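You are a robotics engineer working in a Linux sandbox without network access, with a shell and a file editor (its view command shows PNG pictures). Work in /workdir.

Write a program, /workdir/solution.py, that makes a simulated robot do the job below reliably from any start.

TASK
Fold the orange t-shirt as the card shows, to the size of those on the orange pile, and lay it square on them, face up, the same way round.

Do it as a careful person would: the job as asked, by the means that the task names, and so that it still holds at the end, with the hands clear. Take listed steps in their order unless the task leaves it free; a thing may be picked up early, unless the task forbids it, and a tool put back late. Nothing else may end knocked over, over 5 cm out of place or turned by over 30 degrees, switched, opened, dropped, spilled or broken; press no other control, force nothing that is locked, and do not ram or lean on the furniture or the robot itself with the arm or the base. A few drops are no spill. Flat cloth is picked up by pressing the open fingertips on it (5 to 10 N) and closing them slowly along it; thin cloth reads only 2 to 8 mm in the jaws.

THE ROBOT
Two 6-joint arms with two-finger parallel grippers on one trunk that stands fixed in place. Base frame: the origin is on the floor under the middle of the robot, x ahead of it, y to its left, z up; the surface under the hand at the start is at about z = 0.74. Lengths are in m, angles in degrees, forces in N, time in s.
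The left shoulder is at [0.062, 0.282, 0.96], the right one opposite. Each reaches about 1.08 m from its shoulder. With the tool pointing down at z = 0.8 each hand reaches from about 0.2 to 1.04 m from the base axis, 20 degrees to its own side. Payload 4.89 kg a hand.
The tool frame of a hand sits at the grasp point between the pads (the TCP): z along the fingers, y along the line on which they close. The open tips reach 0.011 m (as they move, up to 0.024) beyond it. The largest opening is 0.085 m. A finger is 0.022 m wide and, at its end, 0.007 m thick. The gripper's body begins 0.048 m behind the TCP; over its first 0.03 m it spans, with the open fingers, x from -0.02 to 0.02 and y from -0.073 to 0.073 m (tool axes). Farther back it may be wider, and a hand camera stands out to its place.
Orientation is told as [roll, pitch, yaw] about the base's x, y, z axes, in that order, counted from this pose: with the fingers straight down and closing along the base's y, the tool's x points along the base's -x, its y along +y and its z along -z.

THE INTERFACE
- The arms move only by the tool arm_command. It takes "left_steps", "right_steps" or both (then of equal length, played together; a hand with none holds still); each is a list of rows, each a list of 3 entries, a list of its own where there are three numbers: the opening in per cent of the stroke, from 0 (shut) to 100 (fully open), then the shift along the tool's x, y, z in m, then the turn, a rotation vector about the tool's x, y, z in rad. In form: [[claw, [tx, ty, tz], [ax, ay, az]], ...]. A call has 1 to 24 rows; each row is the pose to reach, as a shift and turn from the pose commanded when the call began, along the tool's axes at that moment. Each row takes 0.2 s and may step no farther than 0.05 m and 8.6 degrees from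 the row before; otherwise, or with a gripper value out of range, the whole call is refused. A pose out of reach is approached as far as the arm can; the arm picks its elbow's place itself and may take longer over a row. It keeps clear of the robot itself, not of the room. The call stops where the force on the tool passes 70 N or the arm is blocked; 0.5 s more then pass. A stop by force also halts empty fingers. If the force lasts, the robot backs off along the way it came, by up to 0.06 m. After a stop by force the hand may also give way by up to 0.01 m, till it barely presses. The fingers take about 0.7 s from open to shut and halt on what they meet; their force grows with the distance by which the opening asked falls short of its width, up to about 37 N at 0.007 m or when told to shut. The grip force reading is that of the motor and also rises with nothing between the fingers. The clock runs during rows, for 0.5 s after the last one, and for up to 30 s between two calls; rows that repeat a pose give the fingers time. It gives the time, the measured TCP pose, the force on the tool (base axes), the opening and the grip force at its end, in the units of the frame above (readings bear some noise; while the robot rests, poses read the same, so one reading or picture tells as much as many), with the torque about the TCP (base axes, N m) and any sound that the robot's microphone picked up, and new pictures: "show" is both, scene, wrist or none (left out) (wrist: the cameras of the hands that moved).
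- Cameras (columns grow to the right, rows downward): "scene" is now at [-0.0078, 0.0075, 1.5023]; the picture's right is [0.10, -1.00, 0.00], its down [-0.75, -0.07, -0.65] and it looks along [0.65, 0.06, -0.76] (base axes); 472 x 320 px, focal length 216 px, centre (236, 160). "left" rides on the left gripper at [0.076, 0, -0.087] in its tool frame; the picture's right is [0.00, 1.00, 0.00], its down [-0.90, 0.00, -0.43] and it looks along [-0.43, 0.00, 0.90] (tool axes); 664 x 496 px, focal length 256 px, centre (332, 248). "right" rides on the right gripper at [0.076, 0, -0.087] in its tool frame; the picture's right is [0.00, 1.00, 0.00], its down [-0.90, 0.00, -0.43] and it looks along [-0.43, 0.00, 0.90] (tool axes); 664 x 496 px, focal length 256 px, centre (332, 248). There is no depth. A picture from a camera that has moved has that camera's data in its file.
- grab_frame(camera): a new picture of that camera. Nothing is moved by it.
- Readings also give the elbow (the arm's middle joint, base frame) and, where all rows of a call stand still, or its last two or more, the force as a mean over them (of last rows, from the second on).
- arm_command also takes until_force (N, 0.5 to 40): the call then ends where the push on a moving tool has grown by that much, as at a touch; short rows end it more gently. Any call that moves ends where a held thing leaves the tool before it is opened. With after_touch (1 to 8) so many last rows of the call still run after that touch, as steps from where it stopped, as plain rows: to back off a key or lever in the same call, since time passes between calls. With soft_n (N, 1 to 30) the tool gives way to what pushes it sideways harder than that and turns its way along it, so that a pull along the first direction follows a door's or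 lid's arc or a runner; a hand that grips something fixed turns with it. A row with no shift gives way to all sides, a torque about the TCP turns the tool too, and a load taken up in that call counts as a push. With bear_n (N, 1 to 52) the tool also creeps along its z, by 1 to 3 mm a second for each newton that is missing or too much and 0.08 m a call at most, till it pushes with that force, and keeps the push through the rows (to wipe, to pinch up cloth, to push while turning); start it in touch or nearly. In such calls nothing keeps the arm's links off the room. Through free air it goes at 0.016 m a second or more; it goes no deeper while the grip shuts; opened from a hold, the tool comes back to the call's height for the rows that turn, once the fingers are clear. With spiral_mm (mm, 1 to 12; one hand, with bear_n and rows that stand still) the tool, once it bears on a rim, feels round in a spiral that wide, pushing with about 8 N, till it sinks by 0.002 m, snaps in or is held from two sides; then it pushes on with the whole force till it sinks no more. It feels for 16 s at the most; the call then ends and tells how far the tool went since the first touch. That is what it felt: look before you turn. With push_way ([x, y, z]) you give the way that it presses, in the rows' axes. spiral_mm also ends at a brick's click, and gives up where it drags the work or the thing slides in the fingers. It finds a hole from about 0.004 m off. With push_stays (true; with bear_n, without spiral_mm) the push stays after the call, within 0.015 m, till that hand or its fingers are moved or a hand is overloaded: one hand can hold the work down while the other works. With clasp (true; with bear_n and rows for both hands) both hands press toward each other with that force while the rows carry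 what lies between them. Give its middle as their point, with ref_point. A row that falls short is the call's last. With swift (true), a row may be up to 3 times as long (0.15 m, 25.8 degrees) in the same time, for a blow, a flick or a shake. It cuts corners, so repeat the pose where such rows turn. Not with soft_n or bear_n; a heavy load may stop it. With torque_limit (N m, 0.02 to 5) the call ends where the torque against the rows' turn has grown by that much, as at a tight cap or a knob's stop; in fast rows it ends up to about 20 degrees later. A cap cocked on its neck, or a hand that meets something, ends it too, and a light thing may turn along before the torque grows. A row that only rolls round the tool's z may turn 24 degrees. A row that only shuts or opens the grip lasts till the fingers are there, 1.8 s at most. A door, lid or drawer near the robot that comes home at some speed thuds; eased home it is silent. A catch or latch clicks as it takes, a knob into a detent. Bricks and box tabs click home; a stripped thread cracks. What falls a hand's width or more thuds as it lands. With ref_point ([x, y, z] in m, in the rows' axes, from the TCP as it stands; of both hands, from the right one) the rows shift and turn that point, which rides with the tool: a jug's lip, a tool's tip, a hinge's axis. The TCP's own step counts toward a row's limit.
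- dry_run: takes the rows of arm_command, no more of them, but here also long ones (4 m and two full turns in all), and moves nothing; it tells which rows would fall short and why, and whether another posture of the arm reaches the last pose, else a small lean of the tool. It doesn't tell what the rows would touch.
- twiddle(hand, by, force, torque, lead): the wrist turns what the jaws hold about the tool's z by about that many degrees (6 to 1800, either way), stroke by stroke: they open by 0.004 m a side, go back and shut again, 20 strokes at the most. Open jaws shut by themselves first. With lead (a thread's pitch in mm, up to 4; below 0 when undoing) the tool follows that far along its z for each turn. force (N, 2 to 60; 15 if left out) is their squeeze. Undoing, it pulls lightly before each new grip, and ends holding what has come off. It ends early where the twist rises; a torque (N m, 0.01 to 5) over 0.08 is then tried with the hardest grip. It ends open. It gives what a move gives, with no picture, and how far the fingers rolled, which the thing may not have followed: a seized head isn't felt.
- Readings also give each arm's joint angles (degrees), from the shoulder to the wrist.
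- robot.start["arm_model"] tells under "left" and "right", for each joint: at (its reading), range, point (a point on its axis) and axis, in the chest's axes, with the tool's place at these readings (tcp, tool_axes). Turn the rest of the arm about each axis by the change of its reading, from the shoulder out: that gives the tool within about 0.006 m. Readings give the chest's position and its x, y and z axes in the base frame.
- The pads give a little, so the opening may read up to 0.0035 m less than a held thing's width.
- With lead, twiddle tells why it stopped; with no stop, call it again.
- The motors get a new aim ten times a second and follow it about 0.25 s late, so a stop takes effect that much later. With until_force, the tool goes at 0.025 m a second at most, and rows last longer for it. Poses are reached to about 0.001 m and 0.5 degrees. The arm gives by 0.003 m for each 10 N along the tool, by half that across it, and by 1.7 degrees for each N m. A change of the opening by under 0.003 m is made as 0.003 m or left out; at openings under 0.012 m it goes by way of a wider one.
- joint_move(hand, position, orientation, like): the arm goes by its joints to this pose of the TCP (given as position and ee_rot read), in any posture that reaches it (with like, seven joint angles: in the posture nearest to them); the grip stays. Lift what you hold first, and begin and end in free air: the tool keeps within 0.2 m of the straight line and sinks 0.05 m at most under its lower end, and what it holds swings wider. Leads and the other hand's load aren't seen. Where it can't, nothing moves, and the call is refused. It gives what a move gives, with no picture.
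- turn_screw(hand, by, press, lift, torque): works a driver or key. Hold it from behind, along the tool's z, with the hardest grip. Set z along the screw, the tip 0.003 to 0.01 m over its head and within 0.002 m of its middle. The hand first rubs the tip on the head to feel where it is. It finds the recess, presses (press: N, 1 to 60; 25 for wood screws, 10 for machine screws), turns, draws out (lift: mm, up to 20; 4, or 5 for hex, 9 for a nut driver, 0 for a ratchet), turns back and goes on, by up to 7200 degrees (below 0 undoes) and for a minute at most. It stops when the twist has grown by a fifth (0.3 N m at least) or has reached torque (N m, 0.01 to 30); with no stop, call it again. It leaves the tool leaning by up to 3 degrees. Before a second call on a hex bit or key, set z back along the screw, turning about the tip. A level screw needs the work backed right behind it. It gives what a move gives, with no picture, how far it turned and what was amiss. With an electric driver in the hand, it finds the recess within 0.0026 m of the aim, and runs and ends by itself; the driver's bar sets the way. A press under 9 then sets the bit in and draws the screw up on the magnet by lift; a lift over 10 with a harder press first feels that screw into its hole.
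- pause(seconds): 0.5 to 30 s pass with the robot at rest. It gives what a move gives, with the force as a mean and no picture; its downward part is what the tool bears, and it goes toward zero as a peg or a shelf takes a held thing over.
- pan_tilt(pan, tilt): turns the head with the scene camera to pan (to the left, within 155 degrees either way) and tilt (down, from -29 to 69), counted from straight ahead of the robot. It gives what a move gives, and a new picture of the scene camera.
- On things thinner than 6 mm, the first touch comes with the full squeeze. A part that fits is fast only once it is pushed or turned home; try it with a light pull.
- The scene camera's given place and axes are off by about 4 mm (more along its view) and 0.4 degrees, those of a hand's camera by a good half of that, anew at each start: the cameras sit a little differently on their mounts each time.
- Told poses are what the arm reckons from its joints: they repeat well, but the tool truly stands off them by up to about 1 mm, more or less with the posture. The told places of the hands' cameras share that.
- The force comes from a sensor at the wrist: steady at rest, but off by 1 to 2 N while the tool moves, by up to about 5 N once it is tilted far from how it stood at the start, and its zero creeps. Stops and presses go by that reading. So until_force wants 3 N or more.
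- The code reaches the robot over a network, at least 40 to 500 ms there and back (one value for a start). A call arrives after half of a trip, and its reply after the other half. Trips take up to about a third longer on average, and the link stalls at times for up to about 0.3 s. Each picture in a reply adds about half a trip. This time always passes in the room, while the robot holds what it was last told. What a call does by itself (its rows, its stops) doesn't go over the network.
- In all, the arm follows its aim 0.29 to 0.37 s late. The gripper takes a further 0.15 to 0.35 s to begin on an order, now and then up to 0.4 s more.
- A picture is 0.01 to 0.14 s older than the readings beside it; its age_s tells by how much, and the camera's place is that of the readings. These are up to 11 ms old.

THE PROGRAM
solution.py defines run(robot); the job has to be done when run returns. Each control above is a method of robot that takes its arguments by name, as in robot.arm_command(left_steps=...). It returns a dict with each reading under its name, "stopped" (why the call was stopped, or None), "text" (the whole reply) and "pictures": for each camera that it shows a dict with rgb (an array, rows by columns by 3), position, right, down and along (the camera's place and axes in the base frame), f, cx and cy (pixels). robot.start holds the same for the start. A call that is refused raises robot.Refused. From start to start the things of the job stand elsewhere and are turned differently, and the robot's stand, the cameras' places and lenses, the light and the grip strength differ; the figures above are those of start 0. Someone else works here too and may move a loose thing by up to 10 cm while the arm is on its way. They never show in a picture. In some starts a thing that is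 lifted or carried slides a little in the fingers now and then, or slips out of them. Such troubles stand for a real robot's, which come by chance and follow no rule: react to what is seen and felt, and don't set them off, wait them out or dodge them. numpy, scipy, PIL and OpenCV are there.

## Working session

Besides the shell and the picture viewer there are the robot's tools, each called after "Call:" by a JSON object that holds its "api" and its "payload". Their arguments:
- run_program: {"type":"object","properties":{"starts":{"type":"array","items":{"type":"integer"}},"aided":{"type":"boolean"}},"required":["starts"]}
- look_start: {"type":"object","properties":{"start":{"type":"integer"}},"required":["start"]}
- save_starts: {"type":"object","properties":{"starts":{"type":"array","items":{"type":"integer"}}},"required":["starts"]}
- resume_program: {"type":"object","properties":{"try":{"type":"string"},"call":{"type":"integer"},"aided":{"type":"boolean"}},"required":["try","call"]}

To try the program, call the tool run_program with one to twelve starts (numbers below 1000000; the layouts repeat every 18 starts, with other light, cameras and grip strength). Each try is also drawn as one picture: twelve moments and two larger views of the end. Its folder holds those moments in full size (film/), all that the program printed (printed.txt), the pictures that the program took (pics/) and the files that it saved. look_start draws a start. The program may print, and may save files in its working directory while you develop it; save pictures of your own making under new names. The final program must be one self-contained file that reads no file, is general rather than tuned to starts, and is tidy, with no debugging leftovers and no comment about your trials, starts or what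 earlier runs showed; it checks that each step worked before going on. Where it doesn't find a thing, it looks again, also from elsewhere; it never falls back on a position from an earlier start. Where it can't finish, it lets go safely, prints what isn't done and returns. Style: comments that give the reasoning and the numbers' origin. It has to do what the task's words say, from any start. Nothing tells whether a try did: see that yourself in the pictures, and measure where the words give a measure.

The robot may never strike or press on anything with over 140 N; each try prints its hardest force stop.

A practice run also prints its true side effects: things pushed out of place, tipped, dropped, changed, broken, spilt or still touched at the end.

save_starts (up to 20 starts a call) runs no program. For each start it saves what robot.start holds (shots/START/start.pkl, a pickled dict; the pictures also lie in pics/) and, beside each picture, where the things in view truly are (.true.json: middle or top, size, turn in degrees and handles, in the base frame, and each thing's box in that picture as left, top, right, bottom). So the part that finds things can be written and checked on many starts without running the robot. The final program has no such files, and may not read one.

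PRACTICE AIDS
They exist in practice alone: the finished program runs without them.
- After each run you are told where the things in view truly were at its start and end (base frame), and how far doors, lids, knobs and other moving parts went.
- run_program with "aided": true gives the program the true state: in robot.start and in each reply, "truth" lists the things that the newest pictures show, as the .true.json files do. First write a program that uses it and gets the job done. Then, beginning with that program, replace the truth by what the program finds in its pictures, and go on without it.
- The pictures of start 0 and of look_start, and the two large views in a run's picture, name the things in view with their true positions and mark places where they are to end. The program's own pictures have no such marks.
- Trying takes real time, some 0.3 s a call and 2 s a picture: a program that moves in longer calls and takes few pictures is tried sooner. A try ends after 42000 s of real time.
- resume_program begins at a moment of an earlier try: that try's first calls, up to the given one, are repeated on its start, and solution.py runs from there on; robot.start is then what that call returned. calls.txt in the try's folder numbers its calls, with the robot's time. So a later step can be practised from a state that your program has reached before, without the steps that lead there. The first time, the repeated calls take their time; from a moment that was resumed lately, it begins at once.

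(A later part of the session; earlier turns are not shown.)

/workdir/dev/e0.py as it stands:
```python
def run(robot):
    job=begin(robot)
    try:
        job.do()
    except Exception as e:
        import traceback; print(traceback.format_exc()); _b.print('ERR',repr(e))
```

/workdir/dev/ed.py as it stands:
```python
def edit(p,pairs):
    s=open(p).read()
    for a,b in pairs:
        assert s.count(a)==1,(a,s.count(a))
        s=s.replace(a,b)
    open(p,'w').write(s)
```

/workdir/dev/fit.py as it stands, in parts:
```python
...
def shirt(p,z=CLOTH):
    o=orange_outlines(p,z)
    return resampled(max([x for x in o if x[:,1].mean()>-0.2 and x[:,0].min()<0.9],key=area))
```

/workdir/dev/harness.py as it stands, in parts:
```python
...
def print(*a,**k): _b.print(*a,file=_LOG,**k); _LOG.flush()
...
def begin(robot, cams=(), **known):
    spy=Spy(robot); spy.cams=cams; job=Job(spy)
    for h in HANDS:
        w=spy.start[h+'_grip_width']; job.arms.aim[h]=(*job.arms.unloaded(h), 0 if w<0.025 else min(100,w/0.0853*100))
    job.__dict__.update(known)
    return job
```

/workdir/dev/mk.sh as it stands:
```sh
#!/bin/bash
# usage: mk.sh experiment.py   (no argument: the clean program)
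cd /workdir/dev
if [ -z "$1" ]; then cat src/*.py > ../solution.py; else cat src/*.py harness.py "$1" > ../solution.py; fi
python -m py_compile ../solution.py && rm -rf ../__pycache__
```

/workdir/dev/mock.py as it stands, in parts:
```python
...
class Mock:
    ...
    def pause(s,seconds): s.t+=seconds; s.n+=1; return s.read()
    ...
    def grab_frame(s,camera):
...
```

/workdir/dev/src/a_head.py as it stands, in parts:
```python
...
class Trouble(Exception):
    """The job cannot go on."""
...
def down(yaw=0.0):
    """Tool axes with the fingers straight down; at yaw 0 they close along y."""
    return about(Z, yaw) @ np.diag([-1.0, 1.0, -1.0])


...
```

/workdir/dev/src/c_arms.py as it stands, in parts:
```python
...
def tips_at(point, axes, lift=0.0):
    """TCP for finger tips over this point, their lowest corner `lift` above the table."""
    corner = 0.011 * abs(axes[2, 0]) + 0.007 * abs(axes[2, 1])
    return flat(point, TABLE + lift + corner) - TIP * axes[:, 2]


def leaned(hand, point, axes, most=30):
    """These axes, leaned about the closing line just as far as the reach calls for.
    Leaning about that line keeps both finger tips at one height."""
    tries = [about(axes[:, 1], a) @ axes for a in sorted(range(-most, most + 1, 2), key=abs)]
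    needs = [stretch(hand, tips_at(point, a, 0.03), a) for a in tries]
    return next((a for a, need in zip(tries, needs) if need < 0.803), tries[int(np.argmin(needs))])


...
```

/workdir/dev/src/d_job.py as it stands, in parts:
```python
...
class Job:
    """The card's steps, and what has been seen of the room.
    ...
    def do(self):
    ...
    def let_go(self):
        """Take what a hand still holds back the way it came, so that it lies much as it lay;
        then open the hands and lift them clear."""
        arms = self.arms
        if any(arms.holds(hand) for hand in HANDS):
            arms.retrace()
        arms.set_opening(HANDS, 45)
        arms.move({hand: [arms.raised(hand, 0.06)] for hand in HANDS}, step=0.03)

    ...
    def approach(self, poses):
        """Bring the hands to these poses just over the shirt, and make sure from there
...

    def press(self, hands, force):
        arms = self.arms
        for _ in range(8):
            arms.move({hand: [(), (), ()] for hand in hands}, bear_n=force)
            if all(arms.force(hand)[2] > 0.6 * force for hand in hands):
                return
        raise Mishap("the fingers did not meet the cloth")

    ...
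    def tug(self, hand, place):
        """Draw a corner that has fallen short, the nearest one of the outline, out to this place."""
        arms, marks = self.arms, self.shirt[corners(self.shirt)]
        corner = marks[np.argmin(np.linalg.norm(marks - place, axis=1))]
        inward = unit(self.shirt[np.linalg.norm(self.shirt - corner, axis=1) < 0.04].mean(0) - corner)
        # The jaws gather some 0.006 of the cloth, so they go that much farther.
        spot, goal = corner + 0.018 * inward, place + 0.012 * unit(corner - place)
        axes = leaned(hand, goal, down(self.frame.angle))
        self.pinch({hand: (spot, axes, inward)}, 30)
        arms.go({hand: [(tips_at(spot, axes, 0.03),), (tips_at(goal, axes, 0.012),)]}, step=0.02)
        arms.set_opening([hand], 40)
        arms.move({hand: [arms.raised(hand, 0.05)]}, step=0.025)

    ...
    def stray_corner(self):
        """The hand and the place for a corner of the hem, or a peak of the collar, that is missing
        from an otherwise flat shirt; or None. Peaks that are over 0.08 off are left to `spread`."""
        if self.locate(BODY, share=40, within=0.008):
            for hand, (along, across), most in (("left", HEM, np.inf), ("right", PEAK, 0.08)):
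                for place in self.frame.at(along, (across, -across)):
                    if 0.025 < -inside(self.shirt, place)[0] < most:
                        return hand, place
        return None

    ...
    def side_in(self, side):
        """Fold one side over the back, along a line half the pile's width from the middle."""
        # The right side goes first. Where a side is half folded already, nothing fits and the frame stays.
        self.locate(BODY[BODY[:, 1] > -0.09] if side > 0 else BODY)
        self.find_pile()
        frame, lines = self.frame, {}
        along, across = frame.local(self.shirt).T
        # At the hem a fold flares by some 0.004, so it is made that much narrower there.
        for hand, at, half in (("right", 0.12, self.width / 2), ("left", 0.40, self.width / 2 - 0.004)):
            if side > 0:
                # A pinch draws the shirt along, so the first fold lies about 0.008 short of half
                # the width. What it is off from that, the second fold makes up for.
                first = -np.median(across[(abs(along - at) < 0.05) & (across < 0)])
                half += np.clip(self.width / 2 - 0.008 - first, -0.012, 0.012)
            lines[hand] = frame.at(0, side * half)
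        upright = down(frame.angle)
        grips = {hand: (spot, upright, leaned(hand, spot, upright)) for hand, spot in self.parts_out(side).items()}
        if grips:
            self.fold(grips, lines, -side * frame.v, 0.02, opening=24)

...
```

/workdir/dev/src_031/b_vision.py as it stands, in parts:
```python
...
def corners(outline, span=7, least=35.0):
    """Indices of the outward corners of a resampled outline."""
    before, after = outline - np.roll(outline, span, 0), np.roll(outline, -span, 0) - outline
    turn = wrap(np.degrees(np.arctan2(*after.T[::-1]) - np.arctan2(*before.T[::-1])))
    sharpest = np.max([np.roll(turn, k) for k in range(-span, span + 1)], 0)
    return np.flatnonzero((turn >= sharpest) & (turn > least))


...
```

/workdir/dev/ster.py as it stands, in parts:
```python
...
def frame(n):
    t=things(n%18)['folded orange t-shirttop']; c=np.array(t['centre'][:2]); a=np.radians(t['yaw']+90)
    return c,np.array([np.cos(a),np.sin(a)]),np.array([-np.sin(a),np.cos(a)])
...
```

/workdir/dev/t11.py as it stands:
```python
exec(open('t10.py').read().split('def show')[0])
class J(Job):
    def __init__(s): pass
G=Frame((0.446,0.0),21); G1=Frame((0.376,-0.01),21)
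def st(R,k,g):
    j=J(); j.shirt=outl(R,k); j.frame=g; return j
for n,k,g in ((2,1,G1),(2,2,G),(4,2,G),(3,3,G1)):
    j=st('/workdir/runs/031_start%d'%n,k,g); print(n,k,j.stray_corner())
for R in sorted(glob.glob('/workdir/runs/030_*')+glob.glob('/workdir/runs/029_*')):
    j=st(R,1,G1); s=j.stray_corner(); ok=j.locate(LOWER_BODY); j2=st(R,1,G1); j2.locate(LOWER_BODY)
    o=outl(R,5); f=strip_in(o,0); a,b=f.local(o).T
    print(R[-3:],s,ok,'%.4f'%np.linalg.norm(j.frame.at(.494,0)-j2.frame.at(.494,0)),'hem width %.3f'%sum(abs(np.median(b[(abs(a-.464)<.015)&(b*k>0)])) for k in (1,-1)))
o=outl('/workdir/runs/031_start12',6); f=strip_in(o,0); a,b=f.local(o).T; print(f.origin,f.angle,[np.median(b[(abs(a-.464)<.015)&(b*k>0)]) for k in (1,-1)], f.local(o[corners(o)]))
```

```bash
cd /workdir/dev; cat > e12.py <<'EOF'
_p=Job.pinch
def pinch(self,grips,*a,**k):
    import builtins
    builtins.print('   pinch far-x %.3f left-y %.3f x-near %.3f'%(min(self.far-g[0][0] for g in grips.values()),min(self.left-g[0][1] for g in grips.values()),min(g[0][0]-self.near for g in grips.values())),end=';')
    return _p(self,grips,*a,**k)
Job.pinch=pinch
def run(robot):
    import builtins
    job=begin(robot)
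    try: job.do()
    except Exception as e: builtins.print('ERR',repr(e)[:60],end='')
    builtins.print()
EOF
timeout 550 python m2.py e12.py $(seq 0 17) 2>&1 | sed 's/   pinch far-x//g; s/left-y//g; s/x-near//g' | cut -c1-220
```

```text
 0.280  0.252  0.209; 0.109  0.164  0.339; 0.058  0.454  0.231; 0.173  0.149  0.043; 0.088  0.401  0.474;  0 hem_to_top -gap -0.05 w3-cam call 59 row 1 | D left 0.81 call 55 row 17

 0.228  0.228  0.224; 0.109  0.036  0.338; 0.057  0.325  0.232; 0.174  0.020  0.044; 0.088  0.259  0.474;  1 hem_to_top -gap -0.051 w3-cam call 58 row 0
  1 lay_on_pile D left 0.811 call 75 row 4

 0.297  0.277  0.195; 0.109  0.036  0.338; 0.057  0.325  0.231; 0.174  0.021  0.044; 0.089  0.259  0.473;  2 hem_to_top -gap -0.051 w3-cam call 58 row 0

 0.232  0.276  0.269; 0.109  0.131  0.338; 0.057  0.420  0.230; 0.173  0.115  0.044; 0.089  0.359  0.473;  3 hem_to_top -gap -0.051 w3-cam call 55 row 17

 0.260  0.257  0.292; 0.108  0.080  0.339; 0.057  0.370  0.230; 0.173  0.065  0.044; 0.088  0.309  0.474;  4 hem_to_top -gap -0.051 w3-cam call 58 row 0

 0.287  0.229  0.269; 0.109  0.081  0.338; 0.057  0.370  0.230; 0.174  0.065  0.044; 0.088  0.309  0.474;  5 hem_to_top -gap -0.052 w3-cam call 59 row 1

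 0.224  0.226  0.201; 0.109  0.081  0.338; 0.057  0.370  0.230; 0.173  0.065  0.044; 0.088  0.309  0.474;  6 hem_to_top -gap -0.051 w3-cam call 55 row 17

 0.280  0.195  0.206; 0.109  0.036  0.339; 0.057  0.324  0.231; 0.174  0.020  0.044; 0.088  0.209  0.474;  7 hem_to_top -gap -0.052 w3-cam call 59 row 1
  7 lay_on_pile D left 0.813 call 77 row 1

 0.265  0.274  0.281; 0.109  0.131  0.338; 0.057  0.420  0.230; 0.173  0.115  0.044; 0.088  0.359  0.474;  8 hem_to_top -gap -0.052 w3-cam call 59 row 1

 0.192  0.223  0.218;  9 face_down -card -0.015 right jaw call 7 row 0
 0.109  0.143  0.338;  9 spread -card -0.001 right w1 call 22 row 0
 0.058  0.408  0.230;  9 side_in -gap -0.055 upper-w2 call 34 row 4
 0.173  0.104  0.043; 0.089  0.314  0.473;
 0.292  0.272  0.220; 0.109  0.036  0.338; 0.057  0.325  0.232; 0.173  0.020  0.044; 0.088  0.259  0.474;  10 hem_to_top -gap -0.051 w3-cam call 58 row 0

 0.264  0.253  0.288; 0.109  0.131  0.338; 0.057  0.420  0.230; 0.173  0.115  0.044; 0.089  0.359  0.473;  11 hem_to_top -gap -0.051 w3-cam call 58 row 0

 0.233  0.214  0.293; 0.109  0.131  0.339; 0.057  0.420  0.230; 0.173  0.115  0.044; 0.089  0.359  0.473;  12 hem_to_top -gap -0.051 w3-cam call 55 row 17

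 0.266  0.224  0.239; 0.109  0.081  0.338; 0.057  0.370  0.231; 0.173  0.065  0.044; 0.089  0.309  0.473;  13 hem_to_top -gap -0.052 w3-cam call 59 row 1
  13 lay_on_pile D left 0.81 call 76 row 1

 0.197  0.233  0.221; 0.109  0.036  0.338; 0.058  0.325  0.231; 0.173  0.020  0.045; 0.088  0.259  0.474;  14 hem_to_top -gap -0.051 w3-cam call 55 row 17

 0.251  0.234  0.196; 0.109  0.081  0.339; 0.057  0.370  0.231; 0.173  0.065  0.044; 0.088  0.309  0.474;  15 hem_to_top -gap -0.051 w3-cam call 58 row 0

 0.190  0.248  0.223; 0.109  0.081  0.338; 0.057  0.370  0.230; 0.173  0.065  0.044; 0.088  0.309  0.474;  16 hem_to_top -gap -0.051 w3-cam call 55 row 17
  16 lay_on_pile D left 0.81 call 76 row 1

 0.226  0.228  0.326; 0.109  0.152  0.338;  17 spread -card -0.006 right w1 call 21 row 21
 0.057  0.442  0.230; 0.174  0.137  0.043; 0.089  0.346  0.473;  17 hem_to_top -gap -0.054 w3-cam call 58 row 0
```

```bash
cd /workdir/dev; cp -r src src_033; cat ed.py; python - <<'EOF'
from ed import edit
edit('src/d_job.py',[
('''    def press(self, hands, force):
''','''    def keep_on_table(self, points):
        """A board stands behind the table's far edge, and another table's things beyond its left one."""
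        if any(x > self.far - 0.015 or y > self.left + 0.02 for x, y in points):
            raise Trouble("the shirt lies too far off the table to be taken safely")

    def press(self, hands, force):
'''),
('''        arms = self.arms
        self.approach({hand: (tips_at(point, axes, 0.04), axes, opening) for hand, (point, axes, _) in grips.items()})
''','''        arms = self.arms
        self.keep_on_table(point for point, _, _ in grips.values())
        self.approach({hand: (tips_at(point, axes, 0.04), axes, opening) for hand, (point, axes, _) in grips.items()})
'''),
('''        """Draw a corner that has fallen short, the nearest one of the outline, out to this place."""
        arms, marks = self.arms, self.shirt[corners(self.shirt)]
        corner = marks[np.argmin(np.linalg.norm(marks - place, axis=1))]
''','''        """Draw a corner that has fallen short out to this place. It is the nearest sharp corner of
        the outline, unless the cloth comes 0.04 nearer elsewhere: a corner that has rolled up is blunt."""
        arms, gaps = self.arms, np.linalg.norm(self.shirt - place, axis=1)
        gaps[corners(self.shirt)] -= 0.04
        corner = self.shirt[np.argmin(gaps)]
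'''),
('''        axes = leaned(hand, goal, down(self.frame.angle))
        self.pinch({hand: (spot, axes, inward)}, 30)
''','''        axes = leaned(hand, goal, down(self.frame.angle))
        self.keep_on_table([goal])
        self.pinch({hand: (spot, axes, inward)}, 30)
'''),
('share=40','share=30'),
('''so the first fold lies about 0.008 short of half''','''so the first fold lies about 0.01 short of half'''),
('self.width / 2 - 0.008 - first','self.width / 2 - 0.010 - first'),
])
EOF
python t11.py | head -30; awk 'length>120{print FILENAME": "FNR}' src/*.py; cat meas.py | head -50
```

```text
def edit(p,pairs):
    s=open(p).read()
    for a,b in pairs:
        assert s.count(a)==1,(a,s.count(a))
        s=s.replace(a,b)
    open(p,'w').write(s)
2 1 None
2 2 ('right', array([ 0.467, -0.036]))
4 2 ('left', array([0.941, 0.014]))
3 3 None
101 None True 0.0001 hem width 0.203
109 None True 0.0000 hem width 0.205
115 None True 0.0002 hem width 0.213
133 None True 0.0000 hem width 0.212
151 None True 0.0000 hem width 0.201
t91 None True 0.0000 hem width 0.201
t92 None True 0.0001 hem width 0.194
t93 None True 0.0000 hem width 0.209
t95 None True 0.0001 hem width 0.198
t96 None True 0.0001 hem width 0.205
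t97 None True 0.0000 hem width 0.208
t98 None True 0.0000 hem width 0.191
216 None True 0.0000 hem width 0.204
217 None True 0.0000 hem width 0.184
220 None True 0.0000 hem width 0.206
223 None True 0.0001 hem width 0.203
225 None True 0.0000 hem width 0.188
226 None True 0.0000 hem width 0.193
228 None True 0.0000 hem width 0.190
229 None True 0.0001 hem width 0.208
230 None True 0.0001 hem width 0.201
231 None True 0.0000 hem width 0.203
232 None True 0.0000 hem width 0.202
233 None True 0.0001 hem width 0.197
[ 0.426 -0.024] 7.478127997823285 [np.float64(0.07764694330824813), np.float64(-0.055150298765029096)] [[ 0.011 -0.041]
 [ 0.032 -0.087]
"""meas.py run_glob: pack size on the table (6th overview) and the end outline in the pile's true frame"""
import sys,glob,numpy as np
from viz import load
from mock import things
exec(''.join(open(f).read() for f in sorted(glob.glob('src/*.py'))))
for R in sorted(glob.glob('/workdir/runs/%s'%sys.argv[1]),key=lambda s:(s.split('_start')[0],int(s.split('start')[-1]))):
    n=int(R.split('start')[-1]); t=things(n%18)['folded orange t-shirttop']; F=Frame(t['centre'][:2],t['yaw']+90)
    L=[x for x in sorted(glob.glob(R+'/pics/*left.png')) if '/000_' not in x and load(x)['position'][2]>1.25]
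    o=[o for o in orange_outlines(load(L[-1]),CLOTH+0.006) if area(o)>0.035 and abs(o[:,1].mean())<0.2 and o[:,0].mean()<0.9]
    s=''
    if o:
        o=resampled(o[0]); f,l,w=boxed(o,0); a,b=f.local(o).T
        s='pack %.3f x %.3f  widths'%(l,w)+''.join(' %.3f'%np.ptp(b[abs(a-x)<0.01]) for x in (0.04,0.08,0.12,0.16,0.2,l-0.02))
    p=load([x for x in sorted(glob.glob(R+'/pics/*right.png')) if load(x)['position'][2]>1.15][-1])
    o=[o for o in orange_outlines(p,0.791) if inside(o,F.origin)[0]>0][0]; a,b=F.local(resampled(o)).T
    ink=F.local(print_on(p,o,0.80))
    print(R.split('/')[-1],s,'| far %.3f near %.3f left %.3f right %.3f'%(a.max(),a.min(),b.max(),b.min()),'| ink %.3f %.3f'%tuple(ink.mean(0)))
```

```bash
cd /workdir/dev; timeout 550 python m2.py e0.py 0 1 7 9 2>&1 | cut -c1-200; ./mk.sh; cd ..; python -m pyflakes solution.py 2>&1 | head; grep -n -i -E "start [0-9]|trial|run [0-9]|debug|open\(|truth" solution.py; wc -l solution.py; cp solution.py dev/old/solution_034.py
```

```text
  0 hem_to_top -gap -0.05 w3-cam call 59 row 1 | D left 0.81 call 55 row 17
  1 hem_to_top -gap -0.051 w3-cam call 58 row 0
  1 lay_on_pile D left 0.811 call 75 row 4
  7 hem_to_top -gap -0.052 w3-cam call 59 row 1
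  7 lay_on_pile D left 0.813 call 77 row 1
  9 face_down -card -0.015 right jaw call 7 row 0
  9 spread -card -0.001 right w1 call 22 row 0
  9 side_in -gap -0.055 upper-w2 call 34 row 4
python3.13: No module named pyflakes
1047 solution.py
```

Call:
{"api": "run_program", "payload": {"starts": [360,361,362,363,364,365,366,367,368,369,371,376]}}

```text
start 360: the program ran to its end; ended at 218 s after 95 calls; force stops 0; side effects: none; picture: runs/034_start360/film.png
truly, at the start (base frame, m): orange t-shirt middle [0.636, 0.08, 0.751], its own corners (two of the hem, then the upper outer ends) [[0.534, 0.212, 0.742], [0.478, -0.074, 0.742], [0.702, -0.138, 0.741], [0.622, 0.257, 0.741]], the middle of its top edge [0.808, 0.122, 0.742], 54% lying open; folded orange t-shirt middle [0.584, -0.321, 0.771], turned -86.0 degrees; folded orange t-shirt middle [0.597, -0.325, 0.75], turned -88.0 degrees; folding card middle [0.87, -0.339, 0.842], turned -100.0 degrees; lantern stem middle [0.53, 0.616, 0.808], turned -90.0 degrees; teal lantern rib middle [0.732, 0.598, 0.81], turned -180.0 degrees; teal lantern rib middle [0.732, 0.636, 0.81], turned -180.0 degrees
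truly, at the end (base frame, m): orange t-shirt middle [0.567, -0.323, 0.793], its own corners (two of the hem, then the upper outer ends) [[0.688, -0.247, 0.788], [0.69, -0.371, 0.791], [0.571, -0.285, 0.794], [0.584, -0.361, 0.79]], the middle of its top edge [0.686, -0.309, 0.793], 27% lying open; folded orange t-shirt middle [0.597, -0.325, 0.75], turned -88.0 degrees; folding card middle [0.87, -0.339, 0.842], turned -100.0 degrees

start 361: the program ran to its end; ended at 205 s after 95 calls; force stops 0; side effects: none; picture: runs/034_start361/film.png
truly, at the start (base frame, m): orange t-shirt middle [0.668, -0.044, 0.751], its own corners (two of the hem, then the upper outer ends) [[0.551, 0.075, 0.742], [0.529, -0.215, 0.742], [0.758, -0.253, 0.741], [0.632, 0.13, 0.741]], the middle of its top edge [0.834, 0.018, 0.742], 54% lying open; folded orange t-shirt middle [0.623, -0.496, 0.771], turned -97.0 degrees; folded orange t-shirt middle [0.632, -0.51, 0.75], turned -99.0 degrees; folding card middle [0.879, -0.483, 0.842], turned -89.0 degrees; teal lantern rib middle [0.732, 0.448, 0.81], turned -180.0 degrees; lantern stem middle [0.53, 0.466, 0.808], turned -90.0 degrees; teal lantern rib middle [0.732, 0.486, 0.81], turned -180.0 degrees; teal lantern rib middle [0.732, 0.524, 0.81], turned -180.0 degrees
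truly, at the end (base frame, m): orange t-shirt middle [0.612, -0.493, 0.794], its own corners (two of the hem, then the upper outer ends) [[0.719, -0.442, 0.785], [0.706, -0.576, 0.786], [0.665, -0.465, 0.793], [0.623, -0.525, 0.786]], the middle of its top edge [0.732, -0.497, 0.783], 28% lying open; folded orange t-shirt middle [0.623, -0.496, 0.771], turned -97.0 degrees; folded orange t-shirt middle [0.632, -0.51, 0.75], turned -99.0 degrees; folding card middle [0.879, -0.483, 0.842], turned -89.0 degrees

start 362: the program ran to its end; ended at 230 s after 96 calls; force stops 0; side effects: none; picture: runs/034_start362/film.png
truly, at the start (base frame, m): orange t-shirt middle [0.621, -0.095, 0.751], its own corners (two of the hem, then the upper outer ends) [[0.519, 0.038, 0.742], [0.462, -0.248, 0.742], [0.685, -0.314, 0.741], [0.607, 0.082, 0.741]], the middle of its top edge [0.793, -0.054, 0.742], 54% lying open; folded orange t-shirt middle [0.6, -0.489, 0.771], turned -88.0 degrees; folded orange t-shirt middle [0.61, -0.495, 0.75], turned -91.0 degrees; lantern stem middle [0.53, 0.466, 0.808], turned -90.0 degrees; folding card middle [0.851, -0.498, 0.842], turned -87.0 degrees; teal lantern rib middle [0.732, 0.448, 0.81], turned -180.0 degrees; teal lantern rib middle [0.732, 0.486, 0.81], turned -180.0 degrees; stem holder middle [0.53, 0.524, 0.748], turned -90.0 degrees; teal lantern rib middle [0.732, 0.524, 0.81], turned -180.0 degrees; teal lantern rib middle [0.732, 0.562, 0.81], turned -180.0 degrees; rib rack middle [0.735, 0.524, 0.75], turned -90.0 degrees
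truly, at the end (base frame, m): orange t-shirt middle [0.586, -0.482, 0.793], its own corners (two of the hem, then the upper outer ends) [[0.694, -0.426, 0.791], [0.707, -0.554, 0.786], [0.643, -0.446, 0.799], [0.603, -0.513, 0.786]], the middle of its top edge [0.703, -0.456, 0.788], 28% lying open; folded orange t-shirt middle [0.6, -0.489, 0.771], turned -88.0 degrees; folded orange t-shirt middle [0.61, -0.495, 0.75], turned -91.0 degrees; folding card middle [0.851, -0.498, 0.842], turned -87.0 degrees

start 363: the program ran to its end; ended at 233 s after 104 calls; force stops 0; side effects: none; picture: runs/034_start363/film.png
truly, at the start (base frame, m): orange t-shirt middle [0.698, 0.018, 0.751], its own corners (two of the hem, then the upper outer ends) [[0.65, 0.178, 0.742], [0.495, -0.069, 0.742], [0.68, -0.209, 0.741], [0.748, 0.188, 0.741]], the middle of its top edge [0.874, -0.005, 0.742], 54% lying open; folded orange t-shirt middle [0.584, -0.383, 0.771], turned -92.0 degrees; folded orange t-shirt middle [0.593, -0.393, 0.75], turned -94.0 degrees; folding card middle [0.852, -0.467, 0.842], turned -88.0 degrees; teal lantern rib middle [0.732, 0.498, 0.81], turned -180.0 degrees; lantern stem middle [0.53, 0.516, 0.808], turned -90.0 degrees; teal lantern rib middle [0.732, 0.536, 0.81], turned -180.0 degrees
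truly, at the end (base frame, m): orange t-shirt middle [0.566, -0.386, 0.794], its own corners (two of the hem, then the upper outer ends) [[0.691, -0.347, 0.785], [0.695, -0.429, 0.786], [0.571, -0.35, 0.799], [0.578, -0.427, 0.792]], the middle of its top edge [0.684, -0.39, 0.791], 26% lying open; folded orange t-shirt middle [0.584, -0.383, 0.771], turned -92.0 degrees; folded orange t-shirt middle [0.593, -0.393, 0.75], turned -94.0 degrees; folding card middle [0.852, -0.467, 0.842], turned -88.0 degrees

start 364: the program ran to its end; ended at 264 s after 96 calls; force stops 0; side effects: none; picture: runs/034_start364/film.png
truly, at the start (base frame, m): orange t-shirt middle [0.691, -0.023, 0.751], its own corners (two of the hem, then the upper outer ends) [[0.613, 0.125, 0.742], [0.509, -0.147, 0.742], [0.718, -0.249, 0.741], [0.707, 0.154, 0.741]], the middle of its top edge [0.868, -0.011, 0.742], 54% lying open; folded orange t-shirt middle [0.623, -0.459, 0.771], turned -78.0 degrees; folded orange t-shirt middle [0.637, -0.458, 0.75], turned -81.0 degrees; folding card middle [0.895, -0.405, 0.842], turned -91.0 degrees; teal lantern rib middle [0.732, 0.498, 0.81], turned -180.0 degrees; lantern stem middle [0.53, 0.516, 0.808], turned -90.0 degrees; teal lantern rib middle [0.732, 0.536, 0.81], turned -180.0 degrees; teal lantern rib middle [0.732, 0.574, 0.81], turned -180.0 degrees; teal lantern rib middle [0.732, 0.612, 0.81], turned -180.0 degrees; stem holder middle [0.53, 0.574, 0.748], turned -90.0 degrees; rib rack middle [0.735, 0.574, 0.75], turned -90.0 degrees; teal lantern rib middle [0.732, 0.65, 0.81], turned -180.0 degrees
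truly, at the end (base frame, m): orange t-shirt middle [0.615, -0.46, 0.793], its own corners (two of the hem, then the upper outer ends) [[0.706, -0.392, 0.794], [0.738, -0.493, 0.789], [0.644, -0.425, 0.794], [0.666, -0.504, 0.79]], the middle of its top edge [0.732, -0.433, 0.783], 29% lying open; folded orange t-shirt middle [0.637, -0.458, 0.75], turned -81.0 degrees; folding card middle [0.895, -0.405, 0.842], turned -91.0 degrees

start 365: the program ran to its end; ended at 211 s after 96 calls; force stops 0; side effects: none; picture: runs/034_start365/film.png
truly, at the start (base frame, m): orange t-shirt middle [0.666, 0.007, 0.751], its own corners (two of the hem, then the upper outer ends) [[0.588, 0.155, 0.742], [0.483, -0.116, 0.742], [0.691, -0.219, 0.741], [0.682, 0.184, 0.741]], the middle of its top edge [0.842, 0.018, 0.742], 54% lying open; folded orange t-shirt middle [0.589, -0.372, 0.771], turned -91.0 degrees; folded orange t-shirt middle [0.598, -0.381, 0.75], turned -94.0 degrees; lantern stem middle [0.53, 0.516, 0.808], turned -90.0 degrees; teal lantern rib middle [0.732, 0.498, 0.81], turned -180.0 degrees; teal lantern rib middle [0.732, 0.536, 0.81], turned -180.0 degrees; folding card middle [0.856, -0.459, 0.842], turned -86.0 degrees; teal lantern rib middle [0.732, 0.574, 0.81], turned -180.0 degrees; stem holder middle [0.53, 0.574, 0.748], turned -90.0 degrees
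truly, at the end (base frame, m): orange t-shirt middle [0.57, -0.365, 0.793], its own corners (two of the hem, then the upper outer ends) [[0.68, -0.31, 0.796], [0.691, -0.414, 0.787], [0.599, -0.327, 0.794], [0.588, -0.42, 0.79]], the middle of its top edge [0.688, -0.367, 0.785], 27% lying open; folded orange t-shirt middle [0.589, -0.372, 0.771], turned -91.0 degrees; folded orange t-shirt middle [0.598, -0.381, 0.75], turned -94.0 degrees; folding card middle [0.856, -0.459, 0.842], turned -86.0 degrees

start 366: the program ran to its end; ended at 218 s after 97 calls; force stops 0; side effects: none; picture: runs/034_start366/film.png
truly, at the start (base frame, m): orange t-shirt middle [0.657, 0.009, 0.751], its own corners (two of the hem, then the upper outer ends) [[0.533, 0.12, 0.742], [0.53, -0.171, 0.742], [0.761, -0.194, 0.741], [0.611, 0.18, 0.741]], the middle of its top edge [0.819, 0.081, 0.742], 54% lying open; folded orange t-shirt middle [0.587, -0.451, 0.771], turned -93.0 degrees; teal lantern rib middle [0.732, 0.498, 0.81], turned -180.0 degrees; folded orange t-shirt middle [0.596, -0.462, 0.75], turned -96.0 degrees; folding card middle [0.848, -0.395, 0.842], turned -89.0 degrees; teal lantern rib middle [0.732, 0.536, 0.81], turned -180.0 degrees; lantern stem middle [0.53, 0.516, 0.808], turned -90.0 degrees; teal lantern rib middle [0.732, 0.574, 0.81], turned -180.0 degrees; teal lantern rib middle [0.732, 0.612, 0.81], turned -180.0 degrees; rib rack middle [0.735, 0.574, 0.75], turned -90.0 degrees
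truly, at the end (base frame, m): orange t-shirt middle [0.573, -0.452, 0.794], its own corners (two of the hem, then the upper outer ends) [[0.682, -0.39, 0.789], [0.687, -0.51, 0.787], [0.636, -0.433, 0.798], [0.601, -0.485, 0.787]], the middle of its top edge [0.695, -0.452, 0.783], 29% lying open; folded orange t-shirt middle [0.596, -0.462, 0.75], turned -96.0 degrees; folding card middle [0.848, -0.395, 0.842], turned -89.0 degrees

start 367: the program ran to its end; ended at 261 s after 98 calls; force stops 0; side effects: none; picture: runs/034_start367/film.png
truly, at the start (base frame, m): orange t-shirt middle [0.634, -0.062, 0.751], its own corners (two of the hem, then the upper outer ends) [[0.531, 0.069, 0.742], [0.478, -0.218, 0.742], [0.702, -0.28, 0.741], [0.618, 0.115, 0.741]], the middle of its top edge [0.806, -0.018, 0.742], 54% lying open; folded orange t-shirt middle [0.628, -0.55, 0.771], turned -90.0 degrees; lantern stem middle [0.53, 0.416, 0.808], turned -90.0 degrees; folded orange t-shirt middle [0.637, -0.558, 0.75], turned -93.0 degrees; teal lantern rib middle [0.732, 0.398, 0.81], turned -180.0 degrees; teal lantern rib middle [0.732, 0.436, 0.81], turned -180.0 degrees; folding card middle [0.875, -0.481, 0.842], turned -89.0 degrees; stem holder middle [0.53, 0.474, 0.748], turned -90.0 degrees
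truly, at the end (base frame, m): orange t-shirt middle [0.613, -0.547, 0.793], its own corners (two of the hem, then the upper outer ends) [[0.719, -0.499, 0.788], [0.74, -0.624, 0.788], [0.645, -0.517, 0.794], [0.628, -0.585, 0.787]], the middle of its top edge [0.736, -0.536, 0.783], 28% lying open; folded orange t-shirt middle [0.637, -0.558, 0.75], turned -93.0 degrees; folding card middle [0.875, -0.481, 0.842], turned -89.0 degrees

start 368: the program ran to its end; ended at 33 s after 15 calls; force stops 1, the hardest at 70 N; side effects: none; picture: runs/034_start368/film.png
truly, at the start (base frame, m): orange t-shirt middle [0.682, 0.01, 0.751], its own corners (two of the hem, then the upper outer ends) [[0.602, 0.157, 0.742], [0.502, -0.117, 0.742], [0.712, -0.215, 0.741], [0.696, 0.187, 0.741]], the middle of its top edge [0.859, 0.025, 0.742], 54% lying open; folded orange t-shirt middle [0.589, -0.38, 0.771], turned -92.0 degrees; folded orange t-shirt middle [0.598, -0.389, 0.75], turned -94.0 degrees; folding card middle [0.847, -0.446, 0.842], turned -90.0 degrees; lantern stem middle [0.53, 0.516, 0.808], turned -90.0 degrees; teal lantern rib middle [0.732, 0.498, 0.81], turned -180.0 degrees; teal lantern rib middle [0.732, 0.536, 0.81], turned -180.0 degrees
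truly, at the end (base frame, m): orange t-shirt middle [0.746, 0.056, 0.751], its own corners (two of the hem, then the upper outer ends) [[0.823, 0.313, 0.742], [0.981, -0.007, 0.742], [0.714, -0.221, 0.741], [0.696, 0.192, 0.778]], the middle of its top edge [0.778, 0.041, 0.746], 55% lying open; folded orange t-shirt middle [0.589, -0.38, 0.771], turned -92.0 degrees; folded orange t-shirt middle [0.598, -0.389, 0.75], turned -94.0 degrees; folding card middle [0.847, -0.446, 0.842], turned -90.0 degrees
Not done: face down, sides in, hem to top, turn over onto the pile (stopped in row 17 (right hand): the force on the tool passed its limit at 70 N (the readings are from after the stop); the commanded pose is now the measured one).

start 369: the program ran to its end; ended at 227 s after 98 calls; force stops 0; side effects: none; picture: runs/034_start369/film.png
truly, at the start (base frame, m): orange t-shirt middle [0.682, 0.113, 0.751], its own corners (two of the hem, then the upper outer ends) [[0.553, 0.219, 0.742], [0.563, -0.072, 0.742], [0.795, -0.085, 0.741], [0.628, 0.282, 0.741]], the middle of its top edge [0.84, 0.193, 0.742], 54% lying open; folded orange t-shirt middle [0.596, -0.308, 0.771], turned -91.0 degrees; teal lantern rib middle [0.732, 0.598, 0.81], turned -180.0 degrees; folded orange t-shirt middle [0.605, -0.318, 0.75], turned -94.0 degrees; teal lantern rib middle [0.732, 0.636, 0.81], turned -180.0 degrees; lantern stem middle [0.53, 0.616, 0.808], turned -90.0 degrees; folding card middle [0.863, -0.253, 0.842], turned -86.0 degrees; teal lantern rib middle [0.732, 0.674, 0.81], turned -180.0 degrees
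truly, at the end (base frame, m): orange t-shirt middle [0.584, -0.313, 0.793], its own corners (two of the hem, then the upper outer ends) [[0.71, -0.245, 0.786], [0.71, -0.377, 0.785], [0.621, -0.28, 0.793], [0.605, -0.348, 0.786]], the middle of its top edge [0.697, -0.317, 0.786], 27% lying open; folded orange t-shirt middle [0.596, -0.308, 0.771], turned -91.0 degrees; folded orange t-shirt middle [0.605, -0.318, 0.75], turned -94.0 degrees; folding card middle [0.863, -0.253, 0.842], turned -86.0 degrees

start 371: the program ran to its end; ended at 239 s after 95 calls; force stops 0; side effects: none; picture: runs/034_start371/film.png
truly, at the start (base frame, m): orange t-shirt middle [0.686, 0.032, 0.751], its own corners (two of the hem, then the upper outer ends) [[0.609, 0.18, 0.742], [0.503, -0.091, 0.742], [0.711, -0.194, 0.741], [0.703, 0.209, 0.741]], the middle of its top edge [0.862, 0.043, 0.742], 54% lying open; folded orange t-shirt middle [0.628, -0.371, 0.771], turned -87.0 degrees; lantern stem middle [0.53, 0.516, 0.808], turned -90.0 degrees; folded orange t-shirt middle [0.639, -0.377, 0.75], turned -89.0 degrees; teal lantern rib middle [0.732, 0.498, 0.81], turned -180.0 degrees; teal lantern rib middle [0.732, 0.536, 0.81], turned -180.0 degrees; teal lantern rib middle [0.732, 0.574, 0.81], turned -180.0 degrees; stem holder middle [0.53, 0.574, 0.748], turned -90.0 degrees
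truly, at the end (base frame, m): orange t-shirt middle [0.61, -0.37, 0.794], its own corners (two of the hem, then the upper outer ends) [[0.735, -0.315, 0.789], [0.726, -0.407, 0.789], [0.641, -0.326, 0.795], [0.607, -0.415, 0.794]], the middle of its top edge [0.731, -0.36, 0.79], 27% lying open; folded orange t-shirt middle [0.639, -0.377, 0.75], turned -89.0 degrees; folding card middle [0.887, -0.436, 0.842], turned -89.0 degrees

start 376: the program ran to its end; ended at 236 s after 97 calls; force stops 0; side effects: none; picture: runs/034_start376/film.png
truly, at the start (base frame, m): orange t-shirt middle [0.687, -0.014, 0.751], its own corners (two of the hem, then the upper outer ends) [[0.56, 0.094, 0.742], [0.564, -0.197, 0.742], [0.796, -0.213, 0.741], [0.636, 0.157, 0.741]], the middle of its top edge [0.846, 0.063, 0.742], 54% lying open; teal lantern rib middle [0.732, 0.498, 0.81], turned -180.0 degrees; folded orange t-shirt middle [0.598, -0.41, 0.771], turned -89.0 degrees; lantern stem middle [0.53, 0.516, 0.808], turned -90.0 degrees; folded orange t-shirt middle [0.607, -0.418, 0.75], turned -92.0 degrees; teal lantern rib middle [0.732, 0.536, 0.81], turned -180.0 degrees; teal lantern rib middle [0.732, 0.574, 0.81], turned -180.0 degrees; teal lantern rib middle [0.732, 0.612, 0.81], turned -180.0 degrees; folding card middle [0.883, -0.403, 0.842], turned -87.0 degrees; rib rack middle [0.735, 0.574, 0.75], turned -90.0 degrees; stem holder middle [0.53, 0.574, 0.748], turned -90.0 degrees; teal lantern rib middle [0.732, 0.65, 0.81], turned -180.0 degrees
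truly, at the end (base frame, m): orange t-shirt middle [0.585, -0.416, 0.793], its own corners (two of the hem, then the upper outer ends) [[0.695, -0.356, 0.786], [0.709, -0.475, 0.787], [0.607, -0.387, 0.791], [0.611, -0.458, 0.79]], the middle of its top edge [0.703, -0.406, 0.786], 28% lying open; folded orange t-shirt middle [0.598, -0.41, 0.771], turned -89.0 degrees; folded orange t-shirt middle [0.607, -0.418, 0.75], turned -92.0 degrees; folding card middle [0.883, -0.403, 0.842], turned -87.0 degrees
```

View /workdir/runs/034_start368/film.png

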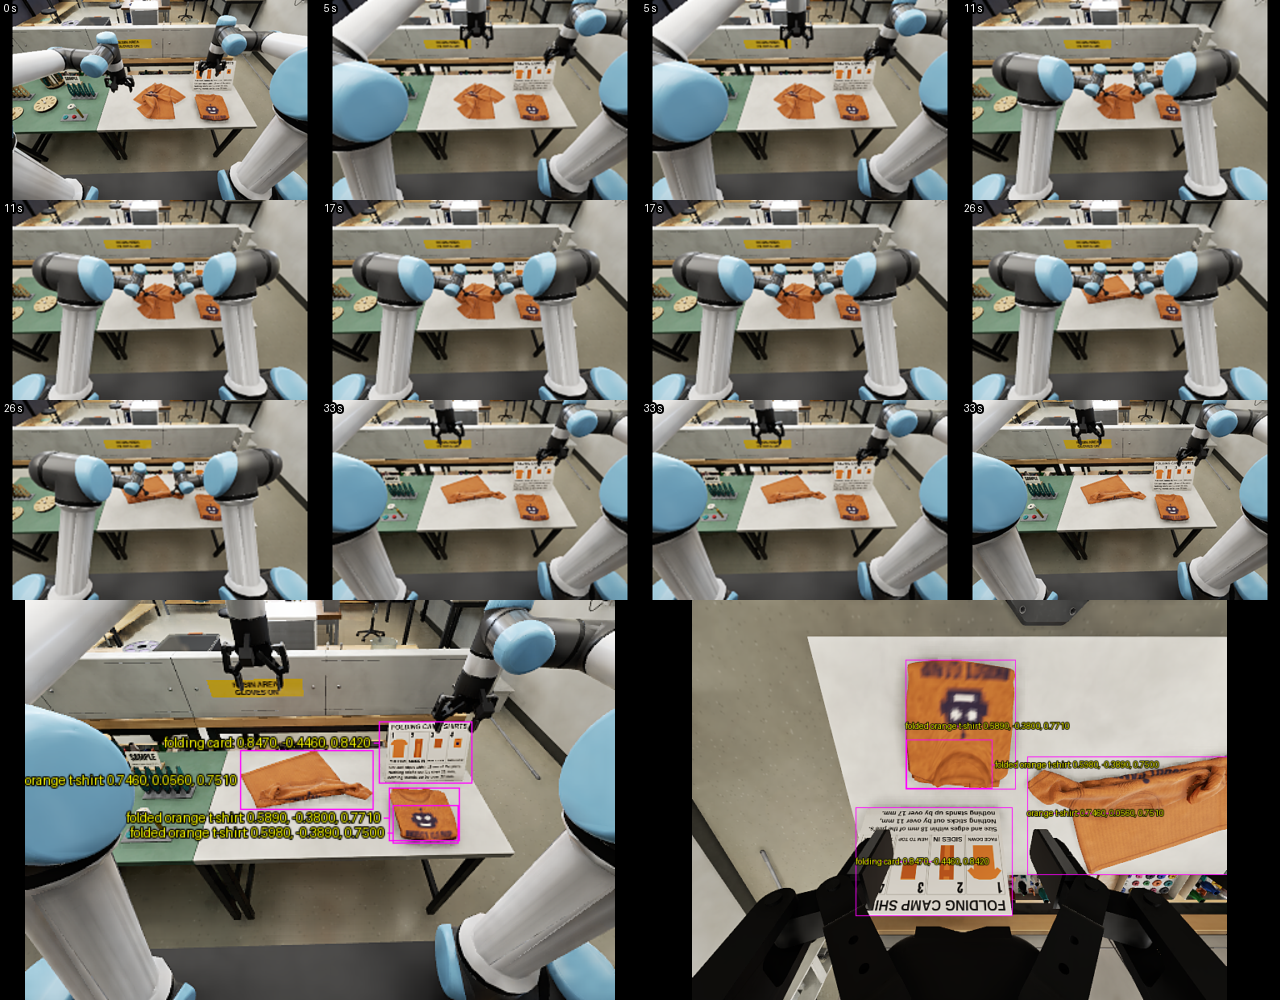

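```bash
cd /workdir/runs/034_start368; cat calls.txt; ls pics film; cat printed.txt
```

```text
1 2.3 s arm_command
2 2.4 s grab_frame
3 4.6 s arm_command
4 4.7 s grab_frame
5 5.2 s grab_frame
6 8.6 s arm_command
7 9.6 s arm_command
8 10.9 s arm_command
9 16.7 s arm_command
10 17.8 s arm_command
11 21.7 s arm_command
12 25.6 s arm_command
13 28.5 s arm_command
14 29.6 s arm_command
15 32.7 s arm_command
film:
00_0s.png
01_5s.png
02_5s.png
03_11s.png
04_11s.png
05_17s.png
06_17s.png
07_26s.png
08_26s.png
09_33s.png
10_33s.png
11_33s.png

pics:
000_left.json
000_left.png
000_right.json
000_right.png
000_scene.json
000_scene.png
002_left.json
002_left.png
004_left.json
004_left.png
005_right.json
005_right.png
007_left.json
007_left.png
007_right.json
007_right.png
Not done: face down, sides in, hem to top, turn over onto the pile (stopped in row 17 (right hand): the force on the tool passed its limit at 70 N (the readings are from after the stop); the commanded pose is now the measured one).
```

```bash
cd /workdir; cat > solution.py <<'EOF'
def run(robot):
    print(robot.start["text"])
    for c in ("scene", "right", "left"):
        robot.grab_frame(camera=c)
    print(robot.pause(seconds=0.5)["text"])
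EOF
```

```text
(no output)
```

Call:
{"api": "resume_program", "payload": {"try": "034_start368", "call": 12}}

```text
start 368: the program ran to its end; ended at 27 s after 4 calls; force stops 1, the hardest at 70 N; side effects: camp tee is still touched; picture: runs/035_start368/film.png
truly, at the start (base frame, m): orange t-shirt middle [0.682, 0.01, 0.751], its own corners (two of the hem, then the upper outer ends) [[0.602, 0.157, 0.742], [0.502, -0.117, 0.742], [0.712, -0.215, 0.741], [0.696, 0.187, 0.741]], the middle of its top edge [0.859, 0.025, 0.742], 54% lying open; folded orange t-shirt middle [0.589, -0.38, 0.771], turned -92.0 degrees; folded orange t-shirt middle [0.598, -0.389, 0.75], turned -94.0 degrees; folding card middle [0.847, -0.446, 0.842], turned -90.0 degrees; lantern stem middle [0.53, 0.516, 0.808], turned -90.0 degrees; teal lantern rib middle [0.732, 0.498, 0.81], turned -180.0 degrees; teal lantern rib middle [0.732, 0.536, 0.81], turned -180.0 degrees
truly, at the end (base frame, m): orange t-shirt middle [0.746, 0.056, 0.749], its own corners (two of the hem, then the upper outer ends) [[0.823, 0.313, 0.742], [0.981, -0.007, 0.742], [0.719, -0.207, 0.743], [0.706, 0.179, 0.758]], the middle of its top edge [0.778, 0.041, 0.746], 54% lying open; folded orange t-shirt middle [0.589, -0.38, 0.771], turned -92.0 degrees; folded orange t-shirt middle [0.598, -0.389, 0.75], turned -94.0 degrees; folding card middle [0.847, -0.446, 0.842], turned -90.0 degrees; teal lantern rib middle [0.732, 0.498, 0.81], turned -180.0 degrees; teal lantern rib middle [0.732, 0.536, 0.81], turned -180.0 degrees; teal lantern rib middle [0.732, 0.574, 0.81], turned -180.0 degrees; stem holder middle [0.53, 0.574, 0.748], turned -90.0 degrees
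time: 25.6
left_position: [0.7039, 0.1611, 0.7797]
left_ee_rot: [-0.4, -15.7, 54.0]
left_wrist_force: [-2.5, 0.6, 18.2]
left_ft_torque: [-0.01, -0.01, -0.02]
left_grip_width: 0.0035
left_finger_force: 6.6
left_joint angles: [15.9, 42.2, 0.0, 91.9, 139.9, 104.6, 69.1]
left_elbow: [0.333, 0.335, 1.2749]
right_position: [0.7179, -0.1864, 0.7721]
right_ee_rot: [0.0, -16.0, -49.7]
right_wrist_force: [0.3, -0.5, 1.1]
right_ft_torque: [0.06, 0.08, 0.06]
right_grip_width: 0.0038
right_finger_force: 6.5
right_joint angles: [13.4, 43.0, 0.0, 92.4, 142.8, 104.2, 62.2]
right_elbow: [0.34, -0.3459, 1.2711]
left joints allow a turn about the tool's z of: [240.0, -100.0]
right joints allow a turn about the tool's z of: [110.0, -230.0]
chest position: [-0.0004, -0.0002, 0.96]
chest axes: [[1.0, 0.0, 0.0005], [0.0, 1.0, 0.0001], [-0.0005, -0.0001, 1.0]]
head pan, tilt: [-2.0, 48.1]
stops so far: 1, the hardest at 70 N
time: 27.0
left_position: [0.7039, 0.1612, 0.7797]
left_ee_rot: [-0.4, -15.7, 54.1]
left_wrist_force: [-2.6, 0.1, 17.7]
left_mean force: [-2.42, 0.21, 17.9]
left_ft_torque: [0.03, -0.04, -0.02]
left_grip_width: 0.0035
left_finger_force: 6.7
left_joint angles: [15.8, 42.2, 0.0, 91.9, 140.0, 104.6, 69.1]
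left_elbow: [0.333, 0.335, 1.2749]
right_position: [0.718, -0.1864, 0.7723]
right_ee_rot: [0.1, -15.9, -49.7]
right_wrist_force: [0.5, -0.1, 0.9]
right_mean force: [0.51, -0.07, 0.88]
right_ft_torque: [0.0, 0.1, 0.03]
right_grip_width: 0.0038
right_finger_force: 7.1
right_joint angles: [13.4, 43.0, 0.0, 92.4, 142.8, 104.2, 62.2]
right_elbow: [0.34, -0.3459, 1.2711]
chest position: [-0.0004, -0.0002, 0.96]
chest axes: [[1.0, 0.0, 0.0005], [0.0, 1.0, 0.0001], [-0.0005, -0.0001, 1.0]]
head pan, tilt: [-2.0, 48.1]
stops so far: 1, the hardest at 70 N
```

Call:
{"api": "resume_program", "payload": {"try": "034_start368", "call": 11}}

```text
start 368: the program ran to its end; ended at 23 s after 4 calls; force stops 1, the hardest at 70 N; side effects: camp tee is still touched; picture: runs/036_start368/film.png
truly, at the start (base frame, m): orange t-shirt middle [0.682, 0.01, 0.751], its own corners (two of the hem, then the upper outer ends) [[0.602, 0.157, 0.742], [0.502, -0.117, 0.742], [0.712, -0.215, 0.741], [0.696, 0.187, 0.741]], the middle of its top edge [0.859, 0.025, 0.742], 54% lying open; folded orange t-shirt middle [0.589, -0.38, 0.771], turned -92.0 degrees; folded orange t-shirt middle [0.598, -0.389, 0.75], turned -94.0 degrees; folding card middle [0.847, -0.446, 0.842], turned -90.0 degrees; lantern stem middle [0.53, 0.516, 0.808], turned -90.0 degrees; teal lantern rib middle [0.732, 0.498, 0.81], turned -180.0 degrees; teal lantern rib middle [0.732, 0.536, 0.81], turned -180.0 degrees
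truly, at the end (base frame, m): orange t-shirt middle [0.909, 0.162, 0.973], its own corners (two of the hem, then the upper outer ends) [[0.862, 0.335, 0.742], [0.981, -0.004, 0.742], [1.009, -0.043, 1.128], [0.851, 0.388, 1.123]], the middle of its top edge [0.966, 0.181, 1.02], 20% lying open; teal lantern rib middle [0.732, 0.498, 0.81], turned -180.0 degrees; teal lantern rib middle [0.732, 0.536, 0.81], turned -180.0 degrees; teal lantern rib middle [0.732, 0.574, 0.81], turned -180.0 degrees; teal lantern rib middle [0.732, 0.612, 0.81], turned -180.0 degrees
time: 21.7
left_position: [0.8261, 0.3675, 1.1493]
left_ee_rot: [-17.4, -49.3, 43.8]
left_wrist_force: [-1.4, -1.0, 1.9]
left_ft_torque: [-0.1, 0.09, 0.03]
left_grip_width: 0.0035
left_finger_force: 6.7
left_joint angles: [-1.3, 21.2, 0.0, 88.6, 159.5, 105.6, 27.3]
left_elbow: [0.214, 0.416, 1.3559]
right_position: [0.9839, -0.0486, 1.1451]
right_ee_rot: [25.2, -52.6, -3.3]
right_wrist_force: [-11.7, -3.9, 5.9]
right_ft_torque: [0.01, -0.11, 0.24]
right_grip_width: 0.0038
right_finger_force: 6.7
right_joint angles: [10.9, 52.2, 0.0, 41.4, 149.1, 76.3, 8.8]
right_elbow: [0.389, -0.3499, 1.2201]
right hand out of reach, approached as far as the arm can: row 17 (row 17: joint 3 at its end (1 is at the shoulder); short by 0.019 m and 2.0 degrees)
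left joints allow a turn about the tool's z of: [200.0, -140.0]
right joints allow a turn about the tool's z of: [160.0, -180.0]
chest position: [0.0001, -0.0004, 0.96]
chest axes: [[1.0, -0.0003, 0.0002], [0.0003, 1.0, 0.0004], [-0.0002, -0.0004, 1.0]]
head pan, tilt: [-2.0, 48.1]
stops so far: 1, the hardest at 70 N
stopped in row 17 (right hand): the force on the tool passed its limit at 70 N (the readings are from after the stop); the commanded pose is now the measured one
time: 23.1
left_position: [0.8246, 0.3681, 1.1464]
left_ee_rot: [-17.0, -48.8, 43.7]
left_wrist_force: [-1.1, 0.2, 1.5]
left_mean force: [-1.09, -0.13, 1.23]
left_ft_torque: [-0.15, 0.04, -0.08]
left_grip_width: 0.0035
left_finger_force: 6.1
left_joint angles: [-1.3, 21.1, 0.0, 88.8, 159.1, 105.6, 27.4]
left_elbow: [0.2131, 0.4159, 1.356]
right_position: [0.9835, -0.0476, 1.1443]
right_ee_rot: [25.2, -52.6, -3.4]
right_wrist_force: [-2.6, -2.1, 1.7]
right_mean force: [-2.92, -1.9, 1.85]
right_ft_torque: [-0.01, -0.04, 0.17]
right_grip_width: 0.0038
right_finger_force: 7.1
right_joint angles: [10.9, 52.2, 0.0, 41.6, 149.3, 76.4, 8.9]
right_elbow: [0.388, -0.3499, 1.2199]
chest position: [-0.0001, -0.0001, 0.96]
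chest axes: [[1.0, 0.0, 0.0002], [0.0, 1.0, 0.0], [-0.0002, 0.0, 1.0]]
head pan, tilt: [-2.0, 48.1]
stops so far: 1, the hardest at 70 N
```

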